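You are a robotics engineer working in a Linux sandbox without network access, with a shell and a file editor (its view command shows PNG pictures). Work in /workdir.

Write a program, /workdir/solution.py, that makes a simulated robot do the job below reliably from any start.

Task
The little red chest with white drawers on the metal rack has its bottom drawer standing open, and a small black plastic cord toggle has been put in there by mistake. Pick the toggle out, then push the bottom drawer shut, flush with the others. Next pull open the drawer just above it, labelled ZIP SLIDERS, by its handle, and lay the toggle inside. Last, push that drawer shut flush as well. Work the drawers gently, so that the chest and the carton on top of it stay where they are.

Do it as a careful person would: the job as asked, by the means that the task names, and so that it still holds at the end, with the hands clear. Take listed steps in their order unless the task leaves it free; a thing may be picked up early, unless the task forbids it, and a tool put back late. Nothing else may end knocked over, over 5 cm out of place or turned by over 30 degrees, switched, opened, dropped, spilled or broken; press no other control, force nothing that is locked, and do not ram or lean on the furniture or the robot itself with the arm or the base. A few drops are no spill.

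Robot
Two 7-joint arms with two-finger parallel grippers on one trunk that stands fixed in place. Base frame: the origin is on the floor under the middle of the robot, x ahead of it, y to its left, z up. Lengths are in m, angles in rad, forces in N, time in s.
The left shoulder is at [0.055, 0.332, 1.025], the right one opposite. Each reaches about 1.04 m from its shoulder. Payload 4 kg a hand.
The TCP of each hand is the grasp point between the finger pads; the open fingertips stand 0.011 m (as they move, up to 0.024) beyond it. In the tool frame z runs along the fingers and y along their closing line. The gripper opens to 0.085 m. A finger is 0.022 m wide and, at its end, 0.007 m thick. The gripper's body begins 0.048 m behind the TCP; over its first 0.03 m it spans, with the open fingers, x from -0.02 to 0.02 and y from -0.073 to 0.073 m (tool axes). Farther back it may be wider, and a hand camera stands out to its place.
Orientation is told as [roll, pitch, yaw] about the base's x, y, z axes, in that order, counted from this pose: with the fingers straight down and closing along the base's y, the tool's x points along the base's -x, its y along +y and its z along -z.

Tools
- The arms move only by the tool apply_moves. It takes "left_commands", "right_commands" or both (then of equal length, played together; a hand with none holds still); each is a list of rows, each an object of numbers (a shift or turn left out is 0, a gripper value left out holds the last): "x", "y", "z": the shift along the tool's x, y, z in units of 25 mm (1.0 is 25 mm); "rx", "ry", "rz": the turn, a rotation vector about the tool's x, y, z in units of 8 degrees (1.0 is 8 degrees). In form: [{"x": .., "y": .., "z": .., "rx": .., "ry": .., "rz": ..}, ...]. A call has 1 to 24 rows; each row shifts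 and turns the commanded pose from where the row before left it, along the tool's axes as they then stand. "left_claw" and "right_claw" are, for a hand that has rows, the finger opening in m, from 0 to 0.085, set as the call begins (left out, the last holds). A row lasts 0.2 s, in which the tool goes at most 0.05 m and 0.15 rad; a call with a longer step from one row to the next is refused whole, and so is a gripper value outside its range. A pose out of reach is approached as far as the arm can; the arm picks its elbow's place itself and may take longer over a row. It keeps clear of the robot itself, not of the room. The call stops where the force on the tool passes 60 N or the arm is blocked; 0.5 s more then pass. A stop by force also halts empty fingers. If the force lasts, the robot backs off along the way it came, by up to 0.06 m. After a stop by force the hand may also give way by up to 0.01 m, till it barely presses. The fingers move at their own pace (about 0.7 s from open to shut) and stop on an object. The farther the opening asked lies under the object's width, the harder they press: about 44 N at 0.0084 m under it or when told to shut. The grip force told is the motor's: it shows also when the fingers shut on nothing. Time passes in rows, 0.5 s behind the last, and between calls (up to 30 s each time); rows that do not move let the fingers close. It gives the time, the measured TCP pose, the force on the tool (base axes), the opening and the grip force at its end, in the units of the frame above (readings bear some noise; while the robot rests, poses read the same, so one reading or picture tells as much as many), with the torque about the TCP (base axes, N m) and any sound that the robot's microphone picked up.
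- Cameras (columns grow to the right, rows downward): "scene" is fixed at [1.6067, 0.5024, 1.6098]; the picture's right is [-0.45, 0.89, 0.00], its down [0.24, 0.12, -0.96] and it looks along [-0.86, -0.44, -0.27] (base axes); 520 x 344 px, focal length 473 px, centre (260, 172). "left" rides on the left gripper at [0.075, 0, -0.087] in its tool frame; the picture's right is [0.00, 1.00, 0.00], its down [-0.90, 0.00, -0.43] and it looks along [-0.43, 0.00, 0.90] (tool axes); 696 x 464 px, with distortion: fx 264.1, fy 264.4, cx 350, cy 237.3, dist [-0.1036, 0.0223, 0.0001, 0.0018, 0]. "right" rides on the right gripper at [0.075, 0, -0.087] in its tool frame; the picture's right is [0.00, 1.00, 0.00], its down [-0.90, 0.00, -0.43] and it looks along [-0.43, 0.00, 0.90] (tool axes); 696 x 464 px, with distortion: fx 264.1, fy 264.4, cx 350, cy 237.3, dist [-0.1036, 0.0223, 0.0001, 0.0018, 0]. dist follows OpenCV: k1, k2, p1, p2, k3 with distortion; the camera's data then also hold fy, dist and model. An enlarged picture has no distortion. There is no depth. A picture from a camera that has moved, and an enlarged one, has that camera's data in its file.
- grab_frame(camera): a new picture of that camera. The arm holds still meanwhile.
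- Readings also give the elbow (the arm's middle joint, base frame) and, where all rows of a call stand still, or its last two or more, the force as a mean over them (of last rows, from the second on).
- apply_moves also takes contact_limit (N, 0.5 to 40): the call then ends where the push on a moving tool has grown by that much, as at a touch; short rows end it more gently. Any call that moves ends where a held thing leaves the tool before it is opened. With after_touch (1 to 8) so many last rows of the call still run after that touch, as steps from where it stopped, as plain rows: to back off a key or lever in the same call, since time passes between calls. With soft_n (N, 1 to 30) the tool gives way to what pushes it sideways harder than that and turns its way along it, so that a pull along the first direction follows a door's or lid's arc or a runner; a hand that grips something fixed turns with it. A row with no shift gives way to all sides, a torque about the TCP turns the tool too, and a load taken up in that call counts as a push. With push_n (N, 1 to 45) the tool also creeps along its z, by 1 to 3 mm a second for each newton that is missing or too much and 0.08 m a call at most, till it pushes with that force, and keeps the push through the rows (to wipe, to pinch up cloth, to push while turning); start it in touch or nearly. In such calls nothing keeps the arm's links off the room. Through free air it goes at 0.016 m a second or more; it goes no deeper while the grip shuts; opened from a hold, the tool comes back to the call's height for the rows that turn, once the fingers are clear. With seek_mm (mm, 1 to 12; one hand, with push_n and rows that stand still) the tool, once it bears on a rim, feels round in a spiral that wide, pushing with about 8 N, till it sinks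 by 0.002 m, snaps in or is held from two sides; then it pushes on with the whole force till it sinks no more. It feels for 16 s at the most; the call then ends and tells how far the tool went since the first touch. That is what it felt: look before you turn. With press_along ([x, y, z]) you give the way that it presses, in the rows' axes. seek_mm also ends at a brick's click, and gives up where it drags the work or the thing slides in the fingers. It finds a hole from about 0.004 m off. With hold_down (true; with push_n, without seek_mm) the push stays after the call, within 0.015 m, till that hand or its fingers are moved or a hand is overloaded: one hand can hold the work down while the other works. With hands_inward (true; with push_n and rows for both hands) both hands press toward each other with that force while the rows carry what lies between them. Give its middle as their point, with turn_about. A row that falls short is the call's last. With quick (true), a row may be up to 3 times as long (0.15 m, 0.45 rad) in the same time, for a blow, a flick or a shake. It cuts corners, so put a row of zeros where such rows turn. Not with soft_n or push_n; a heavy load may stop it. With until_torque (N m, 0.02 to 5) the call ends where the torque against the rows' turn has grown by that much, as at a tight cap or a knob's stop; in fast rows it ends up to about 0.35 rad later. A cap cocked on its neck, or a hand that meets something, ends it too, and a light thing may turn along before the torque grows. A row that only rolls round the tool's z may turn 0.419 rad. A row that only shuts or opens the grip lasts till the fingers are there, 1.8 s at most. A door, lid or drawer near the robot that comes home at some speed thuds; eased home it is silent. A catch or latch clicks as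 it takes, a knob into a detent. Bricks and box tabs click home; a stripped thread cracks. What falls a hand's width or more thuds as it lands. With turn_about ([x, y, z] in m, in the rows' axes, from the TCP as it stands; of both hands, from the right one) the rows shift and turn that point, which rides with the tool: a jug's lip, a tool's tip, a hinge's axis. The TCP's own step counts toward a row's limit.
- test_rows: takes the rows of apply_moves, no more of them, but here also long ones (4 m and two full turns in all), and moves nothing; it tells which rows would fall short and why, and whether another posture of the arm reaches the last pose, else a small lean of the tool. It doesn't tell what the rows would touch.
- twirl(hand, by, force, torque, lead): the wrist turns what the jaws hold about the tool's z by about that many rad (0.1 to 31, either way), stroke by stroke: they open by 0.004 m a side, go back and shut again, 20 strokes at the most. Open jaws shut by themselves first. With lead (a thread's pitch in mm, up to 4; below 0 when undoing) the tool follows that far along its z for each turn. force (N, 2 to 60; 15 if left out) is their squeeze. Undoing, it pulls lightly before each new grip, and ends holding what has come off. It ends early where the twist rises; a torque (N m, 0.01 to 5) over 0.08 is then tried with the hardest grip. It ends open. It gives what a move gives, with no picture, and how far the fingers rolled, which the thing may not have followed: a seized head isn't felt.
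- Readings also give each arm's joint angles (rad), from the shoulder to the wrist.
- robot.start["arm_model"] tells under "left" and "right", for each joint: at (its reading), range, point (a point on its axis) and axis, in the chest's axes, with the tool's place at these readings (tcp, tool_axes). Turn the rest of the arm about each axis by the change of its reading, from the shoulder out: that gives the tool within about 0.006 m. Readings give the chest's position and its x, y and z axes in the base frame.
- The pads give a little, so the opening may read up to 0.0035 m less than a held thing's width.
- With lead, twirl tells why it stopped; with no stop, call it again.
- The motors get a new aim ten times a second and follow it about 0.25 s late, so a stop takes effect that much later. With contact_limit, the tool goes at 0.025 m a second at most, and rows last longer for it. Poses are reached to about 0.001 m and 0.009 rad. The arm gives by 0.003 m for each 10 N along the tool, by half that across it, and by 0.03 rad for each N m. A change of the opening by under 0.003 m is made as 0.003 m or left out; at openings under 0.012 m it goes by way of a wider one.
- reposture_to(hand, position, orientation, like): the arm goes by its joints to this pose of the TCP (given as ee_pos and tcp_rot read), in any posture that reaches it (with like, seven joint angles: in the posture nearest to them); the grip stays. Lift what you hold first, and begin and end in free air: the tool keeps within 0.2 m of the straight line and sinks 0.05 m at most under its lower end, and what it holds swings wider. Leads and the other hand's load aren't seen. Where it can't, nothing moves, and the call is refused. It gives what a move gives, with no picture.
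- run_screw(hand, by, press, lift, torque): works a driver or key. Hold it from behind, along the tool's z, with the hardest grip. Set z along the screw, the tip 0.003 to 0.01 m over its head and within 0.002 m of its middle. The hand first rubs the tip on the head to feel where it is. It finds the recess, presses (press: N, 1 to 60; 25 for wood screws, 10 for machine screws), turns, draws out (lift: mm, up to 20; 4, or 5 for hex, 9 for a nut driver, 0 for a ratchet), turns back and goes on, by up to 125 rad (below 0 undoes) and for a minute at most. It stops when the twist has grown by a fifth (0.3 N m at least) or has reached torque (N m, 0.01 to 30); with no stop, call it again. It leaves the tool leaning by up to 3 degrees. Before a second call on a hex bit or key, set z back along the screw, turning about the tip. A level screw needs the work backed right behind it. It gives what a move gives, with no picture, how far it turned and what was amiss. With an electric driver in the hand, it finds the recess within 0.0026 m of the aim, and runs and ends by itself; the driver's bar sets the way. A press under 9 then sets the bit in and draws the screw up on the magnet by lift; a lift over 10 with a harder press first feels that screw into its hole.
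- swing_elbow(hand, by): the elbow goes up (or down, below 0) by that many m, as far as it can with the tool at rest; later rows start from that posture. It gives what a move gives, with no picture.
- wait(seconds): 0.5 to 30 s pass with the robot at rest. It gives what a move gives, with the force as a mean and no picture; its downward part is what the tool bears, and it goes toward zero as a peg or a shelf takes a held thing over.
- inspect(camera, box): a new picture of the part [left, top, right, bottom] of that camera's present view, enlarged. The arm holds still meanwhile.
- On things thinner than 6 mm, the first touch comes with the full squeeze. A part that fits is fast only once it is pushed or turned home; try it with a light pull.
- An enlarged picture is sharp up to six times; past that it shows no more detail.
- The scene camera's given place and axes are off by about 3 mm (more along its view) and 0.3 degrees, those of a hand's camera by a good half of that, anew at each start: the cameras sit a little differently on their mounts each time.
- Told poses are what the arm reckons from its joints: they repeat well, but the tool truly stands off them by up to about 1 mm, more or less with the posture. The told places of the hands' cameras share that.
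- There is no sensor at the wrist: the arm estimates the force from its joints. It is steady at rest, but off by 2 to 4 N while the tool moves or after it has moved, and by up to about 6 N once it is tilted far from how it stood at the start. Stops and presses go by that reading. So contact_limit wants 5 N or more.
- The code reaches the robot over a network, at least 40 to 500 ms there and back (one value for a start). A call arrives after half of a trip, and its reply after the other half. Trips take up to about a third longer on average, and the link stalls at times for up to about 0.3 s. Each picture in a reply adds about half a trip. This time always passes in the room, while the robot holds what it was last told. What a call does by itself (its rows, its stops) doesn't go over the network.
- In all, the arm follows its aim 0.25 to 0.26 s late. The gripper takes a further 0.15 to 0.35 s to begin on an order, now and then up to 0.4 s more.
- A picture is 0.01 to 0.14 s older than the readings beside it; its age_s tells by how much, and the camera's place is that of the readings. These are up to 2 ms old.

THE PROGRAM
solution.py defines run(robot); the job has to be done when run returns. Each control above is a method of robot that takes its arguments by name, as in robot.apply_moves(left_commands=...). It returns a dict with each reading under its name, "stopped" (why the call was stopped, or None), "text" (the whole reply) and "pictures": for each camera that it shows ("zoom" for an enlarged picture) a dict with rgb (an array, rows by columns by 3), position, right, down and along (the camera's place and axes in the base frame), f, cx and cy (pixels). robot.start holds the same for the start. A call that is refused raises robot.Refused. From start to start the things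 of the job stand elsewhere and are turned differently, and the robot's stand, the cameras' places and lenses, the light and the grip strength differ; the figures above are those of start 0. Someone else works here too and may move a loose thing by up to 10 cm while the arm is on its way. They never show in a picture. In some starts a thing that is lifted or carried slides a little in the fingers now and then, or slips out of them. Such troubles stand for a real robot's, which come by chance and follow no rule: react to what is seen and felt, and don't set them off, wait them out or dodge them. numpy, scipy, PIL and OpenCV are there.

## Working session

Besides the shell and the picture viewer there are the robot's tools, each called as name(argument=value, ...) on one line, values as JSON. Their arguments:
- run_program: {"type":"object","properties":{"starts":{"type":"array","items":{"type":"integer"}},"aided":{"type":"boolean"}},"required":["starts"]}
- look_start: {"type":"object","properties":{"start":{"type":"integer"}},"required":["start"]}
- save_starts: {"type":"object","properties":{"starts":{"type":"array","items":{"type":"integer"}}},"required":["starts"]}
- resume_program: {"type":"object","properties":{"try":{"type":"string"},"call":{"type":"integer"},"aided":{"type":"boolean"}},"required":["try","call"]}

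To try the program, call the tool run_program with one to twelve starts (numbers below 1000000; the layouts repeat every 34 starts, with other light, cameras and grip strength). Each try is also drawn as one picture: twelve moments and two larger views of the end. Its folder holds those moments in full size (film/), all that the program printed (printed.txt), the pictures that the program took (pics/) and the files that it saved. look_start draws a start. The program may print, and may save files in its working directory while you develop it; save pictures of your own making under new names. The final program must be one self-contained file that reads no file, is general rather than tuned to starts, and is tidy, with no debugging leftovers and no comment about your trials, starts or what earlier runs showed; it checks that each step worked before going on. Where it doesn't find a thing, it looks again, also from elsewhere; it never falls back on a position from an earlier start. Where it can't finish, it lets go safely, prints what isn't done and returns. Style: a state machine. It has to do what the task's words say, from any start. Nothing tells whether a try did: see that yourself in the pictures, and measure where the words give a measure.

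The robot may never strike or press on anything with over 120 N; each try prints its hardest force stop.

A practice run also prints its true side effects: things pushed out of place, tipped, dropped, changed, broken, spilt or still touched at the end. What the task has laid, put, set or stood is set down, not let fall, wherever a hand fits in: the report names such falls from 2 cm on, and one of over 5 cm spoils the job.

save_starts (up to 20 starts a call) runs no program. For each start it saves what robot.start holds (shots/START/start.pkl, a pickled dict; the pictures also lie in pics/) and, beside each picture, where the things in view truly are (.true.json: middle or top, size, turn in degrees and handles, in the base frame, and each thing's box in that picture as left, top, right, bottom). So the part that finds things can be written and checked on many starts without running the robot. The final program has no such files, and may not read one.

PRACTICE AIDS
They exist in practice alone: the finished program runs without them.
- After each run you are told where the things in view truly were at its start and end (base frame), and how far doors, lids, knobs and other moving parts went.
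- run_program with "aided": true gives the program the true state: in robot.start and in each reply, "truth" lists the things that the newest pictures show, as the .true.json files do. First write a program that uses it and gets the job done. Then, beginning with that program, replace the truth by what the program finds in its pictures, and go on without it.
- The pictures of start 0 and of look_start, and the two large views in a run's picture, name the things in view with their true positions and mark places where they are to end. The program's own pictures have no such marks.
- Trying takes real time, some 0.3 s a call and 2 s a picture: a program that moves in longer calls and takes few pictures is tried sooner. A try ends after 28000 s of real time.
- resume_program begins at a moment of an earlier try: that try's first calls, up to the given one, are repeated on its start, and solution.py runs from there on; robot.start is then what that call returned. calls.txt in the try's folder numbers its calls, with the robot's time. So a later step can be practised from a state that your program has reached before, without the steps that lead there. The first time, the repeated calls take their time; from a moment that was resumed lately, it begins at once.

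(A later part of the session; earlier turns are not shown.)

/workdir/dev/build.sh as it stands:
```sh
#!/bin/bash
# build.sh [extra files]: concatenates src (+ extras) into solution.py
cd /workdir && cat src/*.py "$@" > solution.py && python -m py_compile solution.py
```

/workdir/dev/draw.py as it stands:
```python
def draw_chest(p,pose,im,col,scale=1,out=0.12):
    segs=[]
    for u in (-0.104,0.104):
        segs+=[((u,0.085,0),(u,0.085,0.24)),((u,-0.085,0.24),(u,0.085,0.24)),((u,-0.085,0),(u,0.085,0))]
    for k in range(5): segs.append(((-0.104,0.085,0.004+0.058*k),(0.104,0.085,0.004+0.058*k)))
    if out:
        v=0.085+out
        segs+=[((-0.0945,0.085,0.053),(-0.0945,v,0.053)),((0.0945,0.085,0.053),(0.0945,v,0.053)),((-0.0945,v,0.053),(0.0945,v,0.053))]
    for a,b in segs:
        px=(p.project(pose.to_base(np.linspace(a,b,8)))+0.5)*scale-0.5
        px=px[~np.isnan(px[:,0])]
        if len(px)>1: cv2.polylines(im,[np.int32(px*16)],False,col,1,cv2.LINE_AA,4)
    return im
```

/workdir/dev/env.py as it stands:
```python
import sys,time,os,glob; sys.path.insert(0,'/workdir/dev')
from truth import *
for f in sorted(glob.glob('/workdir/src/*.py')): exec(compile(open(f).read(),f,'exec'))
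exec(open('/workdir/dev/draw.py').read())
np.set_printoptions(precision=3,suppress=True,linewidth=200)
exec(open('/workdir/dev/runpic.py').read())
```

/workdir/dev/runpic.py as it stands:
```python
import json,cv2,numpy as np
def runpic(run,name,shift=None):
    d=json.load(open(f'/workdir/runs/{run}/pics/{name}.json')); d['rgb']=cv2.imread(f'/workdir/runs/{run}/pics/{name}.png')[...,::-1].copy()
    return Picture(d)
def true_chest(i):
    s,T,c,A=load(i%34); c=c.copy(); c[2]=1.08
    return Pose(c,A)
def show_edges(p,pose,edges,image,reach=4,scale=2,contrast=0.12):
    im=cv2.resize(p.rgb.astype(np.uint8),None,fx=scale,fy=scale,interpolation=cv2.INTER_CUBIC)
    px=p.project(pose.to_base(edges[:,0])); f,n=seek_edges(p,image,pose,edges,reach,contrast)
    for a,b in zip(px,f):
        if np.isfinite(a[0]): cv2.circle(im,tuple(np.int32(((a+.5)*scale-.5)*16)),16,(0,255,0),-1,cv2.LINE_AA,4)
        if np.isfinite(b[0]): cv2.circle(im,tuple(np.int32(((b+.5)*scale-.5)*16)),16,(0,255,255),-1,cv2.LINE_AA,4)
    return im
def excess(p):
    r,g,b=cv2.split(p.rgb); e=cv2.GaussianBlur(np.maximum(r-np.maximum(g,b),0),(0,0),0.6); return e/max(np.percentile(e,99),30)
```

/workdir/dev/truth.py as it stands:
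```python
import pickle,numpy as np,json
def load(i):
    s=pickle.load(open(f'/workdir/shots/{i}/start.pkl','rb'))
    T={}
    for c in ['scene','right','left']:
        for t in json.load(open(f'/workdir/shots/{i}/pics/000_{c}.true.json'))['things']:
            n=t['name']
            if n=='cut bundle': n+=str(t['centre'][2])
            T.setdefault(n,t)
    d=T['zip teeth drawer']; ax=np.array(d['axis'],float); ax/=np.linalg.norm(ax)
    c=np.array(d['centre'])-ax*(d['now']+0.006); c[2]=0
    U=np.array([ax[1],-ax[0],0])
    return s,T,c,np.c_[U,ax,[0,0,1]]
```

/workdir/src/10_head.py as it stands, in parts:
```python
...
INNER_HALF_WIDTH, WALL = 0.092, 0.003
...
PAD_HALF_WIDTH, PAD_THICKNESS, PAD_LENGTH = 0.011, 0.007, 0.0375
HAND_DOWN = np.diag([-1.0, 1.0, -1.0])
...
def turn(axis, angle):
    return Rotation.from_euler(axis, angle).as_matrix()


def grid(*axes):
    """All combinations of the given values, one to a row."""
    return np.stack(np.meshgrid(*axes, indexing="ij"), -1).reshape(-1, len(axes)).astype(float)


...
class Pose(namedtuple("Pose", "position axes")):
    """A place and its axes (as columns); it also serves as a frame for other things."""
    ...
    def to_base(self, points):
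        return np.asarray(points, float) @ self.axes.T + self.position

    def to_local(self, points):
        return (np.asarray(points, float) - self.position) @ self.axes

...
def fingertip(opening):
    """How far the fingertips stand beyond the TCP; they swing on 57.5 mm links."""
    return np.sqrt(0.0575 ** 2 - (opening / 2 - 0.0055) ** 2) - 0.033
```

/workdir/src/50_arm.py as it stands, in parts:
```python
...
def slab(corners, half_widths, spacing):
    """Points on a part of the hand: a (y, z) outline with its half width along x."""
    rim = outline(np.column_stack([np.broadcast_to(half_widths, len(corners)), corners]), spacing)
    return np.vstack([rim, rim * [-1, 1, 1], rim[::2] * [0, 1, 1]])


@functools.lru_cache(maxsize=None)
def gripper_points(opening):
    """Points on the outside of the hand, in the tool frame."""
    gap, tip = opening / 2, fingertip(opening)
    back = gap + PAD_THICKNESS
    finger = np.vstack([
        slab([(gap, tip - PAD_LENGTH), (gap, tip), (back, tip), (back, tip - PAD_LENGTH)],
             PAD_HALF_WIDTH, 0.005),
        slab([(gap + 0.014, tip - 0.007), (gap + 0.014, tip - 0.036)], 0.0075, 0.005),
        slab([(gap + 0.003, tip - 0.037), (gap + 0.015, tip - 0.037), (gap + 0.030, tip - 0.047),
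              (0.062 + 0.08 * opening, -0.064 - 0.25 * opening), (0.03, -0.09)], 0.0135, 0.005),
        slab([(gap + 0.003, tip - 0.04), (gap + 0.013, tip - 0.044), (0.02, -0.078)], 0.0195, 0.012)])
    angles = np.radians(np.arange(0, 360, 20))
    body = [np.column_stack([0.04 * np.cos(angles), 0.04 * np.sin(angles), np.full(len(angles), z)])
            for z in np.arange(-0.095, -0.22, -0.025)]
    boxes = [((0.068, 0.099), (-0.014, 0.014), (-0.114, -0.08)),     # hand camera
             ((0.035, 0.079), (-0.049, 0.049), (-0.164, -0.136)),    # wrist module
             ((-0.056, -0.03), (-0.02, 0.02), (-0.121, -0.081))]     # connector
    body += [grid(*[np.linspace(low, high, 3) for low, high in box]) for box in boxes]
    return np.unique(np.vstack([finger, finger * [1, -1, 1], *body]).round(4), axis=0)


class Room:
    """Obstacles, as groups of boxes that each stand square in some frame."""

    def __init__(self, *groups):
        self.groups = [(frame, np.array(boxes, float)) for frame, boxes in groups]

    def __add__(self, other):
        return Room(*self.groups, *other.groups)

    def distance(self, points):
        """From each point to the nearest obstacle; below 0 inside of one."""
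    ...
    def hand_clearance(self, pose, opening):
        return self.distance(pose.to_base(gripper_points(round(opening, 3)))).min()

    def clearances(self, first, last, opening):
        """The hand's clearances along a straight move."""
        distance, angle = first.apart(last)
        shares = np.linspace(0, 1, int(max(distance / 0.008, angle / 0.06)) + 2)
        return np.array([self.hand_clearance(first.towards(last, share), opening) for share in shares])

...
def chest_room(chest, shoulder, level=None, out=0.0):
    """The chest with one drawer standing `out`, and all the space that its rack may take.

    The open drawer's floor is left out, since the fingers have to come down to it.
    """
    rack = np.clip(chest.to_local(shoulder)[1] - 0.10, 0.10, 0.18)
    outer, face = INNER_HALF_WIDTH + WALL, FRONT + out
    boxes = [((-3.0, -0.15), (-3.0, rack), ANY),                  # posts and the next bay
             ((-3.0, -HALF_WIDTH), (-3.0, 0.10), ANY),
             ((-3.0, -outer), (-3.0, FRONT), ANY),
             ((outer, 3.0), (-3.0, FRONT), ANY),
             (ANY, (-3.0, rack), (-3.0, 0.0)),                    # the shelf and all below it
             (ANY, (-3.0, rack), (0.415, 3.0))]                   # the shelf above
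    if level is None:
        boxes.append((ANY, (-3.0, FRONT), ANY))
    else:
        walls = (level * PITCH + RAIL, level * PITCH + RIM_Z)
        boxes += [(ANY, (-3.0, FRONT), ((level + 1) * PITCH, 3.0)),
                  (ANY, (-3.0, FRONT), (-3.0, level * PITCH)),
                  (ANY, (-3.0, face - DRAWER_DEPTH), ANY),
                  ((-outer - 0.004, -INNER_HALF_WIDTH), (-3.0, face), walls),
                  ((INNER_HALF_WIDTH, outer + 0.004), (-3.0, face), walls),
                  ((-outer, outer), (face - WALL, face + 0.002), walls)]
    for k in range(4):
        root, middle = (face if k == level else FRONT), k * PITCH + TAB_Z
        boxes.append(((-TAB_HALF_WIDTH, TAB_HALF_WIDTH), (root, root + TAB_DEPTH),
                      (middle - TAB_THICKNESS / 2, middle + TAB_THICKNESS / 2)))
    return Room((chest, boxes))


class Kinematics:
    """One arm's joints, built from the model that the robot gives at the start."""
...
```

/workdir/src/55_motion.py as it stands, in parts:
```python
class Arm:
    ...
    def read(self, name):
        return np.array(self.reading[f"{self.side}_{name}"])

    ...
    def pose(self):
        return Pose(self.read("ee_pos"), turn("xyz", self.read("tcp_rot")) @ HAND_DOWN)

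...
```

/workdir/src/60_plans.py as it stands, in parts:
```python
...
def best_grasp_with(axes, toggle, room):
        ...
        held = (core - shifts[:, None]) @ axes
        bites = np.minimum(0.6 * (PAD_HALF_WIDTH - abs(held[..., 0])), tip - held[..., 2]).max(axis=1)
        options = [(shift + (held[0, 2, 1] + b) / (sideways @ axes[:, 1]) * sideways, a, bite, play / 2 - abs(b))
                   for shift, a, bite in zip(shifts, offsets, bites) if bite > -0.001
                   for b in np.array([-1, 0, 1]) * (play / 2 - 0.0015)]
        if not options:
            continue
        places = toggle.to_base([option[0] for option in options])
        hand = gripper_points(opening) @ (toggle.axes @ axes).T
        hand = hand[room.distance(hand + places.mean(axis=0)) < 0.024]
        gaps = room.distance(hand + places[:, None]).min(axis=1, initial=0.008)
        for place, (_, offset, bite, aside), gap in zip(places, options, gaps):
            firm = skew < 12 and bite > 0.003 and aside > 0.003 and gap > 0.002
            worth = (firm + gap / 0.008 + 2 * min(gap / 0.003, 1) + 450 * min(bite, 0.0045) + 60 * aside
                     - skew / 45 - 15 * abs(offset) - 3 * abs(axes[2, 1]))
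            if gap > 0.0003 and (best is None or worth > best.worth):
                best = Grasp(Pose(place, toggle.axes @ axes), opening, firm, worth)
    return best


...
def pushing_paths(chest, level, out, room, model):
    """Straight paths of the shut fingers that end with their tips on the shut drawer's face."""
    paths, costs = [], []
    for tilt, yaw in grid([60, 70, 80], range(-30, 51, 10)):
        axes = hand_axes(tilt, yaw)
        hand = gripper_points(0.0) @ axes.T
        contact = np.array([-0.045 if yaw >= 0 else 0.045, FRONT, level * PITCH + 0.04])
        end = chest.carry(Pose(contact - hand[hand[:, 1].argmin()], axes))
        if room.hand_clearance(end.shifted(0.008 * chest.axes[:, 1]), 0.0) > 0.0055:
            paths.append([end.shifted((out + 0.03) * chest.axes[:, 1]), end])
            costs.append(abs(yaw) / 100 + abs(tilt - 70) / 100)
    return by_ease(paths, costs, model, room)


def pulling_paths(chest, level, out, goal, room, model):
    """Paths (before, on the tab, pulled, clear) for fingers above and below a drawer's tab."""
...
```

run_program(starts=[0], aided=true)

```text
start 0: the program ran to its end; ended at 642 s after 301 calls; force stops 0; side effects: none; picture: runs/010_start0/film.png
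truly, at the start (base frame, m): cord toggle middle [0.582, -0.387, 1.099], turned -134.0 degrees; zip teeth drawer middle [0.613, -0.404, 1.102], slid to 0.12 (shut 0.0, open 0.128); zip sliders drawer middle [0.613, -0.524, 1.16], slid to 0.0 (shut 0.0, open 0.128); pattern block middle [0.31, -0.595, 1.19], turned -180.0 degrees; cut bundle middle [0.13, -0.505, 1.125], turned -95.0 degrees; cut bundle middle [0.13, -0.505, 1.095], turned -90.0 degrees; zip pullers drawer middle [0.613, -0.524, 1.276], slid to 0.0 (shut 0.0, open 0.128); zip ends drawer middle [0.613, -0.524, 1.218], slid to 0.0 (shut 0.0, open 0.128); sealed carton middle [0.603, -0.53, 1.37], turned -180.0 degrees; little chest middle [0.613, -0.53, 1.2], turned -180.0 degrees; bag of cords middle [0.511, -0.558, 1.61], turned -180.0 degrees
truly, at the end (base frame, m): cord toggle middle [0.576, -0.472, 1.099], turned -173.0 degrees; zip teeth drawer middle [0.609, -0.415, 1.102], slid to 0.1181 (shut 0.0, open 0.128); zip sliders drawer middle [0.613, -0.533, 1.16], slid to 0.0 (shut 0.0, open 0.128); zip ends drawer middle [0.613, -0.532, 1.218], slid to 0.0019 (shut 0.0, open 0.128); zip pullers drawer middle [0.613, -0.529, 1.276], slid to 0.0045 (shut 0.0, open 0.128); little chest middle [0.614, -0.54, 1.2], turned -178.0 degrees; sealed carton middle [0.606, -0.544, 1.37], turned -178.0 degrees; pattern block middle [0.31, -0.595, 1.19], turned -180.0 degrees
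truly, parts that move: zip teeth drawer slides from 0 (shut) to 128 (open) mm: 120 at the start, 118.1 to 120 on the way, 118.1 at the end; zip sliders drawer slides from 0 (shut) to 128 (open) mm: 0 at the start, 0 to 0.1 on the way, 0 at the end; zip pullers drawer slides from 0 (shut) to 128 (open) mm: 0 at the start, 0 to 4.5 on the way, 4.5 at the end; zip ends drawer slides from 0 (shut) to 128 (open) mm: 0 at the start, 0 to 1.9 on the way, 1.9 at the end

  chest share 0.49 err [1.4, 0.0, -2.0] yaw 1.13
  chest share 0.53 err [1.0, 0.2, -1.9] yaw 1.11
  out 117.2 true 0.1183 
find_toggle #196 t=417
  toggle [-47.1, 67.1] 93 err [-0.5, 0.6, -1.9] -1 tilt 0
take_toggle #200 t=426
  grasp tilt 50 az 3 lean 5 camz 0.8 open 0.029 firm 0 gap 1.1 [ 1.   0.9  1.6  1.1 -0.1  1.5 -1. ] eye [-0.4, -0.5, 3.2]
  toggle [-46.9, 67.4] 93 err [-0.3, 0.8, -1.9] -1 tilt 0
    short#207 3.0 0.006 [ 0.92  0.89  1.56  1.36 -0.14  1.23 -0.98]
  shut to 12.1
draw_toggle_in #208 t=451
look_at_chest #213 t=460
  chest share 0.53 err [2.4, -0.8, -1.7] yaw 1.40
  out 117.0 true 0.1182 
find_toggle #217 t=462
  toggle [-40.9, 68.6] 97 err [0.1, -0.4, -1.7] 1 tilt 0
take_toggle #221 t=470
  grasp tilt 52 az -3 lean 10 camz 0.8 open 0.020 firm 0 gap 3.3 [ 0.9  0.9  1.6  1.  -0.1  1.6 -1. ] eye [0.2, -0.4, 3.5]
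  toggle [-41.3, 68.4] 97 err [-0.3, -0.6, -1.7] -0 tilt 0
  shut to 12.1
draw_toggle_in #229 t=495
look_at_chest #233 t=504
  chest share 0.53 err [2.4, -0.6, -1.6] yaw 1.71
  out 117.0 true 0.1182 
find_toggle #238 t=508
  toggle [-40.1, 70.4] 93 err [0.5, 0.4, -1.6] 0 tilt 0
take_toggle #242 t=516
  grasp tilt 50 az 3 lean 0 camz 0.8 open 0.019 firm 0 gap 2.9 [ 1.   0.8  1.5  1.1 -0.1  1.5 -1.1] eye [-0.3, -1.1, 3.4]
  toggle [-40.0, 69.9] 93 err [0.6, -0.0, -1.6] -0 tilt 0
  shut to 12.1
draw_toggle_in #250 t=540
look_at_chest #255 t=550
  chest share 0.51 err [3.1, -0.5, -2.0] yaw 1.80
  out 117.1 true 0.1181 
find_toggle #259 t=552
  toggle [-38.6, 70.0] 94 err [-0.5, 0.2, -2.0] -1 tilt 0
take_toggle #263 t=560
  grasp tilt 50 az 4 lean 0 camz 0.8 open 0.019 firm 0 gap 2.3 [ 1.   0.8  1.6  1.1 -0.1  1.5 -1.1] eye [0.1, -0.4, 2.9]
  toggle [-38.5, 70.4] 94 err [-0.3, 0.6, -2.0] -0 tilt 0
  shut to 12.1
draw_toggle_in #271 t=584
look_at_chest #276 t=593
  chest share 0.50 err [2.4, -0.2, -1.4] yaw 1.85
  out 114.1 true 0.1181 
find_toggle #280 t=596
  toggle [-35.4, 70.9] 94 err [0.9, 0.5, -1.4] -1 tilt 0
take_toggle #284 t=603
  grasp tilt 50 az 4 lean 0 camz 0.8 open 0.019 firm 0 gap 2.5 [ 1.   0.9  1.6  1.1 -0.1  1.5 -1.1] eye [-0.3, -1.2, 3.0]
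  toggle [-35.1, 71.1] 94 err [1.3, 0.7, -1.4] -1 tilt 0
  shut to 12.1
draw_toggle_in #292 t=628
look_at_chest #297 t=637
  chest share 0.56 err [3.0, 0.1, -1.8] yaw 1.59
  out 116.9 true 0.1181 
Stopped: no headway in the step find_toggle. Not done: take the toggle out; shut the bottom drawer; open the ZIP SLIDERS drawer; lay the toggle in it; shut the ZIP SLIDERS drawer.
cpu 101
```

```bash
cd /workdir; head -70 runs/010_start0/printed.txt
```

```text
find_table #0 t=0
make_room #0 t=0
find_chest #3 t=8
  search 3.32 err [-0.5, 1.5, 0.0] yaw -0.09
  chest share 0.75 err [0.4, -1.2, -0.8] yaw 0.15
look_at_chest #12 t=30
  chest share 0.66 err [1.0, -2.6, -1.6] yaw 0.45
  out 119.5 true 0.12 
find_toggle #16 t=34
  toggle none at [88.0, 64.5, 6.0] true [-30.9, 145.9, 7.6]
  toggle none at [-64.0, 65.5, 6.0] true [-30.9, 145.9, 7.6]
  toggle [-30.2, 147.4] 136 err [0.7, 1.6, -1.6] 0 tilt 0
take_toggle #22 t=40
  grasp tilt 10 az 36 lean 0 camz -0.2 open 0.032 firm 1 gap 8.2 [ 0.2  0.4  0.4  0.9 -0.   1.7  2.3] eye [-0.8, -1.0, 2.9]
  toggle [-28.6, 144.0] 136 err [2.3, -1.9, -1.6] 0 tilt 0
  shut to 0.0
    stop#38 stopped in row 3 (right hand): the held thing left the tool; the commanded pose is now the [0.5, 0.2, -2.0]
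lose_toggle #39 t=83
find_toggle #39 t=83
  toggle [-59.2, 86.7] 134 err [0.1, -0.4, -1.6] 0 tilt 0
take_toggle #50 t=107
  grasp tilt 52 az -17 lean 10 camz 0.8 open 0.041 firm 0 gap 2.5 [ 0.7  0.7  0.9  0.9  0.3  1.9 -1.4] eye [0.4, -0.5, 3.4]
  toggle [-59.1, 86.7] 134 err [0.2, -0.4, -1.6] -0 tilt 0
  shut to 12.1
draw_toggle_in #58 t=131
look_at_chest #63 t=140
  chest share 0.59 err [1.9, -1.4, -1.7] yaw 1.25
  out 119.2 true 0.12 
find_toggle #67 t=143
  toggle [-54.8, 71.3] 84 err [-0.4, 0.8, -1.7] -0 tilt 0
take_toggle #71 t=150
  grasp tilt 52 az -6 lean 10 camz 0.8 open 0.022 firm 0 gap 1.9 [ 0.7  0.7  0.9  0.9  0.4  1.8 -1.3] eye [-0.4, -0.7, 2.5]
  toggle none at [-54.8, 71.3, 6.0] true [-54.4, 70.6, 7.7]
find_toggle #76 t=166
  toggle [-54.9, 70.6] 84 err [-0.5, 0.0, -1.7] -0 tilt 0
take_toggle #80 t=172
  grasp tilt 52 az -6 lean 10 camz 0.8 open 0.022 firm 0 gap 1.9 [ 0.7  0.7  0.9  0.9  0.4  1.8 -1.3] eye [0.5, -0.4, 2.8]
  toggle [-55.1, 70.7] 85 err [-0.7, 0.1, -1.7] -0 tilt 0
  shut to 12.1
draw_toggle_in #88 t=198
look_at_chest #93 t=207
  chest share 0.53 err [1.9, -0.8, -1.2] yaw 1.31
  out 118.2 true 0.1192 
find_toggle #97 t=209
  toggle [-51.4, 69.8] 92 err [0.4, 0.3, -1.2] -0 tilt 0
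take_toggle #101 t=217
  grasp tilt 50 az -8 lean 5 camz 0.8 open 0.021 firm 0 gap 1.6 [ 0.7  0.7  0.9  0.9  0.3  1.8 -1.4] eye [-0.1, -0.7, 2.9]
  toggle [-51.3, 69.8] 92 err [0.4, 0.3, -1.2] -0 tilt 0
  shut to 12.4
draw_toggle_in #109 t=242
look_at_chest #114 t=251
  chest share 0.58 err [2.5, -1.3, -1.8] yaw 1.52
  out 118.3 true 0.1192 
find_toggle #118 t=254
  toggle [-52.0, 72.3] 83 err [-0.0, 1.2, -1.8] -0 tilt 0
take_toggle #122 t=262
  grasp tilt 50 az -8 lean 5 camz 0.8 open 0.020 firm 0 gap 2.4 [ 0.7  0.7  0.9  0.9  0.3  1.8 -1.4] eye [-1.0, -1.1, 2.3]
  toggle none at [-52.0, 72.3, 6.0] true [-52.0, 71.1, 7.8]
find_toggle #127 t=276
  toggle [-52.6, 71.0] 83 err [-0.6, -0.1, -1.8] -0 tilt 0
take_toggle #131 t=282
  grasp tilt 50 az -8 lean 5 camz 0.8 open 0.020 firm 0 gap 3.1 [ 0.7  0.7  0.9  0.9  0.3  1.8 -1.4] eye [-0.0, -0.5, 2.8]
  toggle [-52.7, 71.3] 83 err [-0.7, 0.2, -1.8] -0 tilt 0
  shut to 12.4
draw_toggle_in #139 t=306
look_at_chest #144 t=316
  chest share 0.56 err [2.3, -0.9, -1.8] yaw 1.61
  out 118.2 true 0.1192 
find_toggle #148 t=318
  toggle [-51.3, 71.2] 88 err [-0.7, 0.4, -1.8] -1 tilt 0
```

View /workdir/runs/010_start0/film.png

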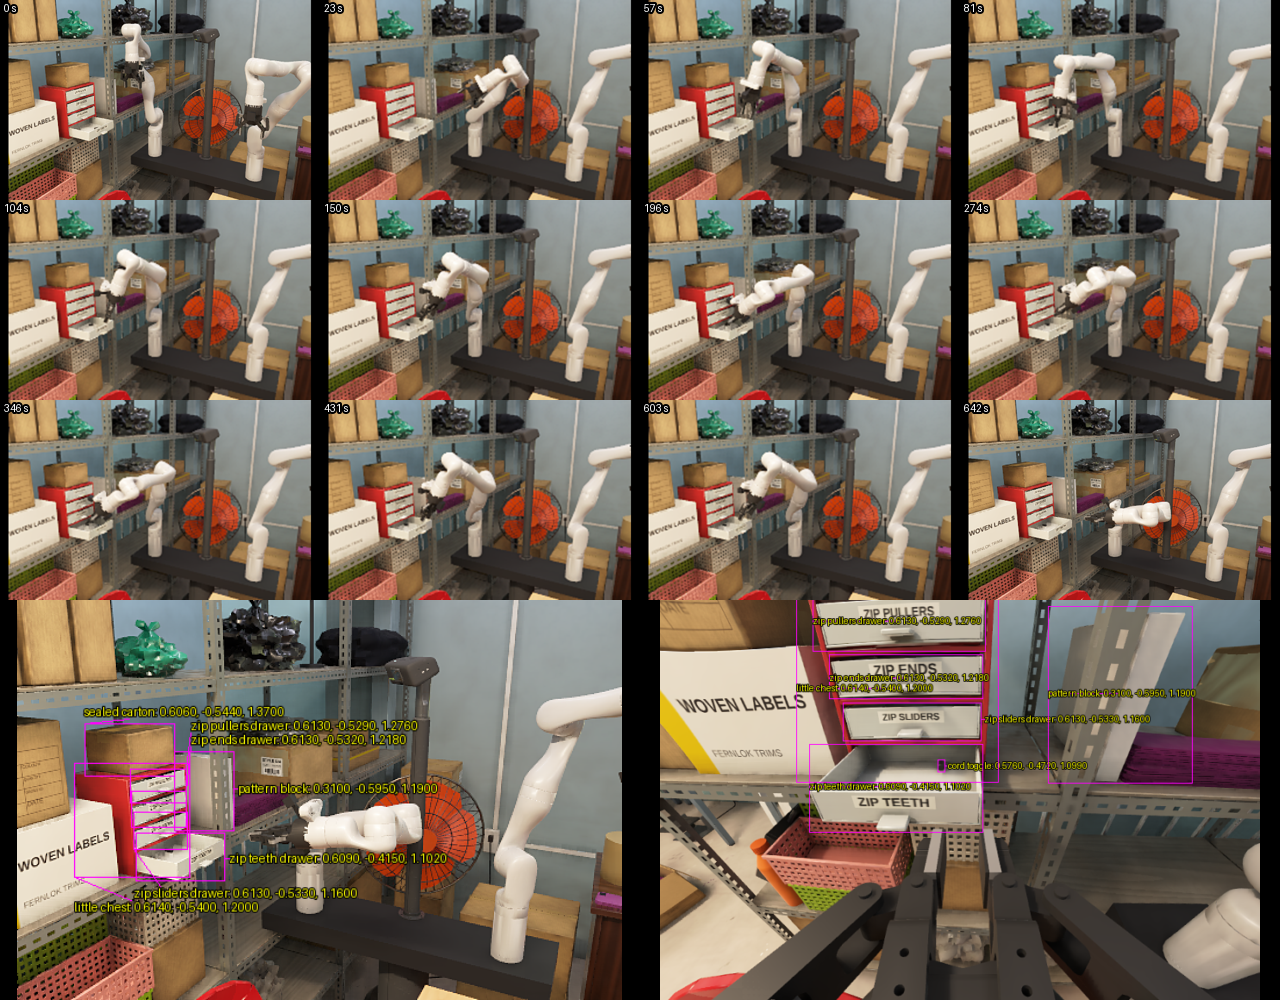

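```bash
cd /workdir; sed -n 28,42p runs/010_start0/calls.txt; ls runs/010_start0/film; ls runs/010_start0/pics | grep png | head -30 | tr '\n' ' '; cat > /tmp/res.py <<'E'
import numpy as np
def run(robot):
    print(robot.start['text'][:1500])
    r=robot.grab_frame(camera='right')
    print([ (t['name'],t['centre']) for t in r['truth'] if 'toggle' in t['name'] or 'chest' in t['name']])
    r=robot.apply_moves(right_commands=[{'x':0.0}]*3,right_claw=0.0)
    print(r['text'][:1500])
    r=robot.grab_frame(camera='right')
    print([ (t['name'],t['centre']) for t in r['truth'] if 'toggle' in t['name'] or 'chest' in t['name']])
E
cp /tmp/res.py solution.py
```

```text
28 60.2 s reposture_to
29 62.9 s reposture_to
30 65.6 s reposture_to
31 68.2 s reposture_to
32 70.2 s apply_moves
33 70.8 s grab_frame
34 71.5 s inspect
35 75.2 s apply_moves
36 77.6 s apply_moves
37 79.7 s apply_moves
38 81.3 s apply_moves
39 83.4 s apply_moves
40 85.8 s apply_moves
41 87.6 s reposture_to
42 90.5 s reposture_to
00_0s.png
01_23s.png
02_57s.png
03_81s.png
04_104s.png
05_150s.png
06_196s.png
07_274s.png
08_346s.png
09_431s.png
10_603s.png
11_642s.png
000_left.png 000_right.png 000_scene.png 016_right.png 017_zoom.png 019_right.png 020_zoom.png 022_zoom.png 026_right.png 027_zoom.png 028_zoom.png 029_zoom.png 045_right.png 046_zoom.png 067_right.png 068_zoom.png 074_right.png 075_zoom.png 088_right.png 089_zoom.png 090_zoom.png 094_right.png 095_zoom.png 100_right.png 101_zoom.png 104_right.png 106_zoom.png 111_right.png 112_zoom.png 124_right.png 
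```

resume_program(try="010_start0", call=36, aided=true)

```text
start 0: the program ran to its end; ended at 82 s after 3 calls; force stops 0; side effects: red chest d1 is still touched; red chest d3 is still touched; picture: runs/011_start0/film.png
truly, at the start (base frame, m): cord toggle middle [0.582, -0.387, 1.099], turned -134.0 degrees; zip teeth drawer middle [0.613, -0.404, 1.102], slid to 0.12 (shut 0.0, open 0.128); zip sliders drawer middle [0.613, -0.524, 1.16], slid to 0.0 (shut 0.0, open 0.128); pattern block middle [0.31, -0.595, 1.19], turned -180.0 degrees; cut bundle middle [0.13, -0.505, 1.125], turned -95.0 degrees; cut bundle middle [0.13, -0.505, 1.095], turned -90.0 degrees; zip pullers drawer middle [0.613, -0.524, 1.276], slid to 0.0 (shut 0.0, open 0.128); zip ends drawer middle [0.613, -0.524, 1.218], slid to 0.0 (shut 0.0, open 0.128); sealed carton middle [0.603, -0.53, 1.37], turned -180.0 degrees; little chest middle [0.613, -0.53, 1.2], turned -180.0 degrees; bag of cords middle [0.511, -0.558, 1.61], turned -180.0 degrees
truly, at the end (base frame, m): cord toggle middle [0.554, -0.446, 1.099], turned -136.0 degrees; zip teeth drawer middle [0.613, -0.404, 1.102], slid to 0.1199 (shut 0.0, open 0.128); zip sliders drawer middle [0.613, -0.524, 1.16], slid to 0.0 (shut 0.0, open 0.128); zip ends drawer middle [0.613, -0.524, 1.218], slid to -0.0 (shut 0.0, open 0.128); little chest middle [0.613, -0.53, 1.2], turned -180.0 degrees; zip pullers drawer middle [0.613, -0.524, 1.276], slid to 0.0 (shut 0.0, open 0.128); sealed carton middle [0.603, -0.53, 1.37], turned -180.0 degrees; label basket middle [0.55, -0.635, 0.92], turned -180.0 degrees; pattern block middle [0.31, -0.595, 1.19], turned -180.0 degrees; label box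 middle [0.903, -0.615, 1.175], turned -180.0 degrees; ticket basket middle [0.85, -0.515, 0.825], turned -180.0 degrees
truly, parts that move: zip teeth drawer slides from 0 (shut) to 128 (open) mm: 120 at the start, 119.9 to 120 on the way, 119.9 at the end; zip sliders drawer slides from 0 (shut) to 128 (open) mm: 0 at the start, 0 to 0 on the way, 0 at the end; zip pullers drawer slides from 0 (shut) to 128 (open) mm: 0 at the start, 0 to 0 on the way, 0 at the end; zip ends drawer slides from 0 (shut) to 128 (open) mm: 0 at the start, 0 to 0 on the way, -0 at the end
t: 77.6
left_ee_pos: [0.1598, 0.6401, 1.2246]
left_tcp_rot: [-0.003, 0.001, 1.253]
left_ft_force: [0.9, -0.4, 0.5]
left_wrist_torque: [0.04, 0.09, -0.02]
left_grip_width: 0.0851
left_grasp_force: 0.1
left_joint angles: [-2.286, 0.253, -1.398, 1.196, 0.258, 1.892, 2.866]
left_elbow: [-0.0131, 0.3982, 1.4341]
right_ee_pos: [0.5827, -0.3876, 1.1185]
right_tcp_rot: [-0.002, -0.171, -0.942]
right_ft_force: [-1.2, 0.4, -0.3]
right_wrist_torque: [0.06, -0.2, -0.02]
right_grip_width: 0.0317
right_grasp_force: 0.0
right_joint angles: [0.175, 0.445, 0.368, 1.086, -0.031, 1.518, 2.351]
right_elbow: [0.2409, -0.304, 1.404]
right joints allow a turn about the tool's z of: [6.109, -0.873]
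chest position: [-0.0001, 0.0002, 1.0247]
chest axes: [[1.0, 0.0, 0.0], [0.0, 1.0, 0.0], [0.0, 0.0, 1.0]]
[('cord toggle', [0.554, -0.446, 1.099]), ('little chest', [0.613, -0.53, 1.2])]
t: 80.5
left_ee_pos: [0.1598, 0.6401, 1.2246]
left_tcp_rot: [-0.003, 0.001, 1.253]
left_ft_force: [0.9, -0.4, 0.6]
left_mean force: [0.95, -0.29, 0.52]
left_wrist_torque: [0.04, 0.09, -0.02]
left_grip_width: 0.0851
left_grasp_force: 0.0
left_joint angles: [-2.286, 0.253, -1.398, 1.196, 0.258, 1.892, 2.866]
left_elbow: [-0.0131, 0.3982, 1.4341]
right_ee_pos: [0.5829, -0.3875, 1.119]
right_tcp_rot: [-0.002, -0.173, -0.942]
right_ft_force: [0.2, 1.4, 0.1]
right_mean force: [-0.25, 1.19, -0.22]
right_wrist_torque: [-0.12, -0.02, 0.01]
right_grip_width: 0.0
right_grasp_force: 33.8
right_joint angles: [0.175, 0.443, 0.368, 1.086, -0.031, 1.517, 2.349]
right_elbow: [0.2409, -0.304, 1.404]
right joints allow a turn about the tool's z of: [6.109, -0.873]
chest position: [-0.0001, 0.0002, 1.0247]
chest axes: [[1.0, 0.0, 0.0], [0.0, 1.0, 0.0], [0.0, 0.0, 1.0]]
[('cord toggle', [0.554, -0.446, 1.099]), ('little chest', [0.613, -0.53, 1.2])]
```

```bash
cd /workdir; cat > /tmp/t.py <<'E'
exec(open('/workdir/dev/env.py').read())
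s,T,c,A=load(0); t=true_chest(0); m=Kinematics(s,'right')
P=Pose(np.array([0.5829, -0.3875, 1.119]),turn('xyz',[-0.002, -0.173, -0.942])@HAND_DOWN)
room=chest_room(t,m.shoulder,0,0.12)
for op in (0.0,0.032):
    pts=gripper_points(op); d=room.distance(P.to_base(pts)); k=np.argsort(d)[:6]
    for j in k: print(op,round(d[j]*1000,1),1000*pts[j],1000*t.to_local(P.to_base(pts[j])))
print(json.dumps(T['zip ends drawer'])); print(json.dumps(T['little chest']));print(json.dumps(T['cord toggle']))
E
python /tmp/t.py; ls runs/011_start0/film; python -c "
import cv2
im=cv2.imread('/workdir/runs/011_start0/film.png'); print(im.shape); cv2.imwrite('/tmp/a.png',cv2.resize(im[600:],None,fx=1.2,fy=1.2))"
```

```text
0.0 6.0 [-56.   0. -81.] [ -5.724 109.258 128.43 ]
0.0 8.1 [-56. -20. -81.] [-21.903  97.501 128.47 ]
0.0 9.6 [ -56.    0. -101.] [ -7.717 112.066 148.132]
0.0 11.4 [ -56.  -20. -101.] [-23.895 100.308 148.171]
0.0 14.8 [-43.   0. -81.] [-13.256 119.615 126.193]
0.0 15.1 [-56.  20. -81.] [ 10.455 121.016 128.391]
0.032 6.0 [-56.   0. -81.] [ -5.724 109.258 128.43 ]
0.032 8.1 [-56. -20. -81.] [-21.903  97.501 128.47 ]
0.032 9.6 [ -56.    0. -101.] [ -7.717 112.066 148.132]
0.032 11.4 [ -56.  -20. -101.] [-23.895 100.308 148.171]
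0.032 14.8 [-43.   0. -81.] [-13.256 119.615 126.193]
0.032 15.1 [-56.  20. -81.] [ 10.455 121.016 128.391]
{"name": "zip ends drawer", "centre": [0.613, -0.524, 1.218], "handles": [[0.613, -0.431, 1.217]], "moves": "slides", "axis": [0.0, 1.0, 0.0], "now": 0.0, "shut_open": [0.0, 0.128], "box": [100, 164, 147, 195]}
{"name": "little chest", "centre": [0.613, -0.53, 1.2], "size": [0.208, 0.17, 0.24], "yaw": -180.0, "tilt": 0, "foot_top_z": [1.08, 1.32], "box": [51, 141, 151, 239]}
{"name": "cord toggle", "centre": [0.582, -0.387, 1.099], "size": [0.012, 0.022, 0.012], "yaw": -134.0, "tilt": 0, "foot_top_z": [1.093, 1.105]}
00_0s.png
01_6s.png
02_17s.png
03_23s.png
04_30s.png
05_41s.png
06_47s.png
07_57s.png
08_63s.png
09_68s.png
10_80s.png
11_82s.png
(1000, 1280, 3)
```

View /tmp/a.png

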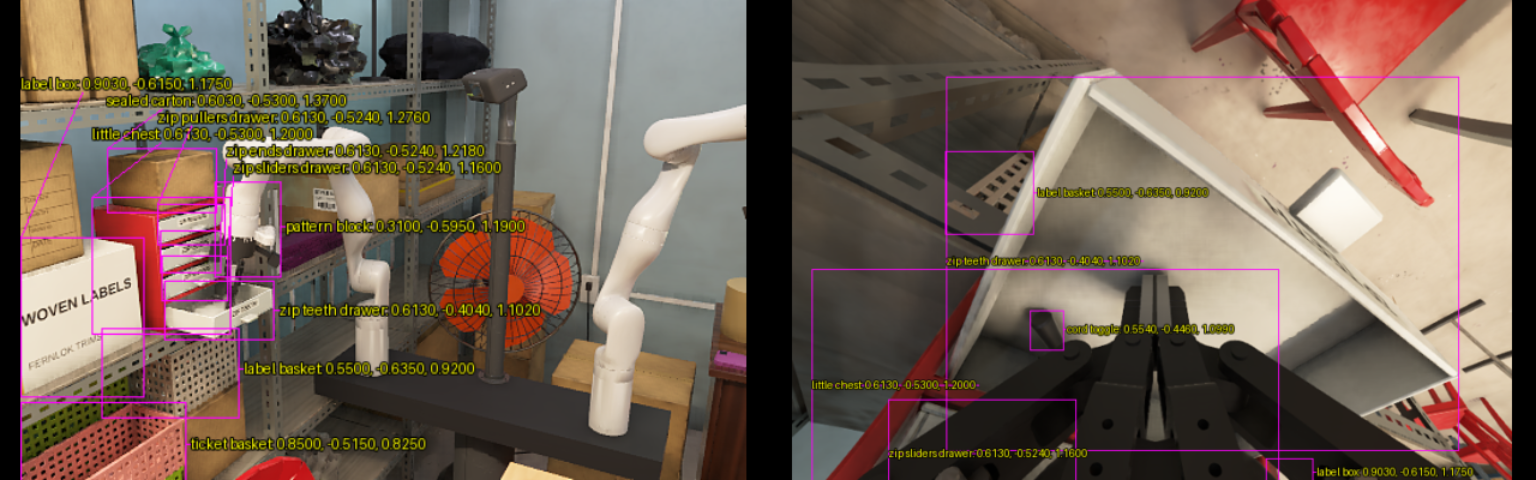

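```bash
cd /workdir; python - <<'E'
p='src/50_arm.py'; s=open(p).read()
a=s.index('@functools.lru_cache'); b=s.index('class Room:')
s=s[:a]+'''@functools.lru_cache(maxsize=None)
def finger_points(opening):
    """Points on the outside of both fingers and their links, in the tool frame."""
    gap, tip = opening / 2, fingertip(opening)
    back = gap + PAD_THICKNESS
    finger = np.vstack([
        slab([(gap, tip - PAD_LENGTH), (gap, tip), (back, tip), (back, tip - PAD_LENGTH)],
             PAD_HALF_WIDTH, 0.004),
        slab([(gap + 0.014, tip - 0.007), (gap + 0.014, tip - 0.036)], 0.0075, 0.004),
        slab([(gap + 0.003, tip - 0.037), (gap + 0.015, tip - 0.037), (gap + 0.030, tip - 0.047),
              (0.062 + 0.08 * opening, -0.064 - 0.25 * opening), (0.03, -0.09)], 0.0135, 0.004),
        slab([(gap + 0.003, tip - 0.04), (gap + 0.013, tip - 0.044), (0.02, -0.078)], 0.0195, 0.006)])
    return np.unique(np.vstack([finger, finger * [1, -1, 1]]).round(4), axis=0)


@functools.lru_cache(maxsize=None)
def hand_balls(opening):
    """The whole hand as balls in the tool frame: their middles and their radii."""
    boxes = [((0.068, 0.099), (-0.014, 0.014), (-0.114, -0.08)),     # hand camera
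             ((0.035, 0.079), (-0.049, 0.049), (-0.164, -0.136)),    # wrist module
             ((-0.056, -0.03), (-0.02, 0.02), (-0.121, -0.081))]     # connector
    parts = [(finger_points(opening), 0.0), (grid([0], [0], np.arange(-0.113, -0.22, -0.01)), 0.044)]
    parts += [(grid(*[np.linspace(low + 0.004, high - 0.004, int((high - low) / 0.01) + 1)
                      for low, high in box]), 0.009) for box in boxes]
    return (np.vstack([points for points, _ in parts]),
            np.concatenate([np.full(len(points), radius) for points, radius in parts]))


'''+s[b:]
s=s.replace('''        return self.distance(pose.to_base(gripper_points(round(opening, 3)))).min()''','''        middles, radii = hand_balls(round(opening, 3))
        return (self.distance(pose.to_base(middles)) - radii).min()''')
s=s.replace('''                  ((-outer - 0.004, -INNER_HALF_WIDTH), (-3.0, face), walls),
                  ((INNER_HALF_WIDTH, outer + 0.004), (-3.0, face), walls),
                  ((-outer, outer), (face - WALL, face + 0.002), walls)]''','''                  ((-outer, -INNER_HALF_WIDTH), (-3.0, face), walls),
                  ((INNER_HALF_WIDTH, outer), (-3.0, face), walls),
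                  ((-outer, outer), (face - WALL, face), walls)]''')
open(p,'w').write(s)
p='src/60_plans.py'; s=open(p).read()
s=s.replace('''        hand = gripper_points(opening) @ (toggle.axes @ axes).T
        hand = hand[room.distance(hand + places.mean(axis=0)) < 0.024]
        gaps = room.distance(hand + places[:, None]).min(axis=1, initial=0.008)
''','''        gaps = room.clearances_at(places, toggle.axes @ axes, opening, 0.008)
''')
s=s.replace('gripper_points','finger_points').replace("> 0.0055:","> 0.0075:")
open(p,'w').write(s)
p='src/50_arm.py'; s=open(p).read()
s=s.replace('''    def clearances(self, first''','''    def clearances_at(self, places, axes, opening, enough):
        """The hand's clearances, up to `enough`, in one attitude at several nearby places."""
        middles, radii = hand_balls(round(opening, 3))
        middles, centre = middles @ axes.T, places.mean(axis=0)
        near = self.distance(middles + centre) - radii < enough + np.linalg.norm(places - centre, axis=1).max()
        return (self.distance(middles[near] + places[:, None]) - radii[near]).min(axis=1, initial=enough)

    def clearances(self, first''')
open(p,'w').write(s)
E
cat > /tmp/t.py <<'E'
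exec(open('/workdir/dev/env.py').read())
print(len(hand_balls(0.03)[0]),len(finger_points(0.03)))
for i in (0,5,8):
    s,T,c,A=load(i); t=true_chest(i); m=Kinematics(s,'right')
    for level in (0,1):
        P=pushing_paths(t,level,0.12,chest_room(t,m.shoulder,level,0.0),m)
        print(i,level,len(P),[ (t.axes.T@p[1].axes[:,2]).round(2) for p in P[:3]])
    P=pulling_paths(t,1,0.0,0.118,chest_room(t,m.shoulder,1,0.0),m)
    print(i,'pull',len(P),[ (t.axes.T@p[1].axes[:,2]).round(2) for p in P[:3]])
for i in range(34):
    s,T,c,A=load(i); t=true_chest(i); k=T.get('cord toggle')
    print(i,(1000*t.to_local(Kinematics(s,'right').shoulder)[:2]).round(),k and ((1000*t.to_local(k['centre'])[:2]).round(), round((k['yaw']+90-np.degrees(t.yaw))%180)))
E
python /tmp/t.py; dev/build.sh dev/debug.py
```

```text
667 398
0 0 15 [array([ 0.  , -0.94, -0.34]), array([ 0.16, -0.93, -0.34]), array([ 0.  , -0.98, -0.17])]
0 1 15 [array([ 0.16, -0.93, -0.34]), array([ 0.  , -0.98, -0.17]), array([ 0.32, -0.88, -0.34])]
0 pull 10 [array([ 0.09, -1.  , -0.  ]), array([ 0.17, -0.98, -0.  ]), array([ 0.26, -0.97, -0.  ])]
5 0 10 [array([-0.16, -0.93, -0.34]), array([-0.15, -0.85, -0.5 ]), array([-0.17, -0.97, -0.17])]
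5 1 15 [array([-0.  , -0.87, -0.5 ]), array([-0.16, -0.93, -0.34]), array([-0.32, -0.88, -0.34])]
5 pull 9 [array([-0.34, -0.94, -0.  ]), array([-0.42, -0.91, -0.  ]), array([-0.26, -0.97, -0.  ])]
8 0 14 [array([ 0.16, -0.93, -0.34]), array([ 0.32, -0.88, -0.34]), array([ 0.17, -0.97, -0.17])]
8 1 12 [array([ 0.32, -0.88, -0.34]), array([ 0.3 , -0.81, -0.5 ]), array([ 0.47, -0.81, -0.34])]
8 pull 7 [array([ 0.34, -0.94, -0.  ]), array([ 0.42, -0.91, -0.  ]), array([ 0.5 , -0.87, -0.  ])]
0 [-553.  200.] (array([-31., 143.]), 136)
1 [-538.  200.] (array([19., 87.]), 45)
2 [-540.  247.] (array([ 35., 101.]), 62)
3 [-490.  250.] (array([-51., 174.]), 100)
4 [-401.  200.] (array([-28., 164.]), 85)
5 [-180.  289.] (array([ 76., 185.]), 144)
6 [-540.  261.] (array([-43., 172.]), 87)
7 [-440.  277.] (array([ 68., 155.]), 133)
8 [-649.  200.] (array([-59.,  97.]), 175)
9 [-533.  200.] (array([-28., 138.]), 168)
10 [-540.  315.] (array([-38., 173.]), 159)
11 [-540.  282.] (array([ 70., 160.]), 56)
12 [-488.  200.] None
13 [-440.  233.] (array([-48., 181.]), 70)
14 [-438.  197.] (array([-16., 130.]), 107)
15 [-540.  287.] (array([ 76., 138.]), 152)
16 [-490.  275.] (array([-29., 187.]), 1)
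17 [-274.  331.] (array([-50., 152.]), 68)
18 [-490.  273.] (array([-68., 147.]), 124)
19 [-240.  288.] None
20 [-490.  262.] (array([ 36., 136.]), 38)
21 [-440.  263.] (array([-7., 92.]), 24)
22 [-486.  195.] (array([ 70., 166.]), 10)
23 [-540.  272.] (array([-68., 125.]), 173)
24 [-550.  200.] (array([ 33., 139.]), 37)
25 [-528.  200.] (array([-67., 187.]), 28)
26 [-490.  254.] (array([-51., 190.]), 127)
27 [-552.  200.] None
28 [-540.  323.] None
29 [-470.  200.] (array([ 82., 157.]), 87)
30 [-490.  278.] None
31 [-540.  262.] (array([-72.,  91.]), 106)
32 [-533.  200.] (array([-38.,  96.]), 38)
33 [-440.  242.] (array([-35., 148.]), 44)
```

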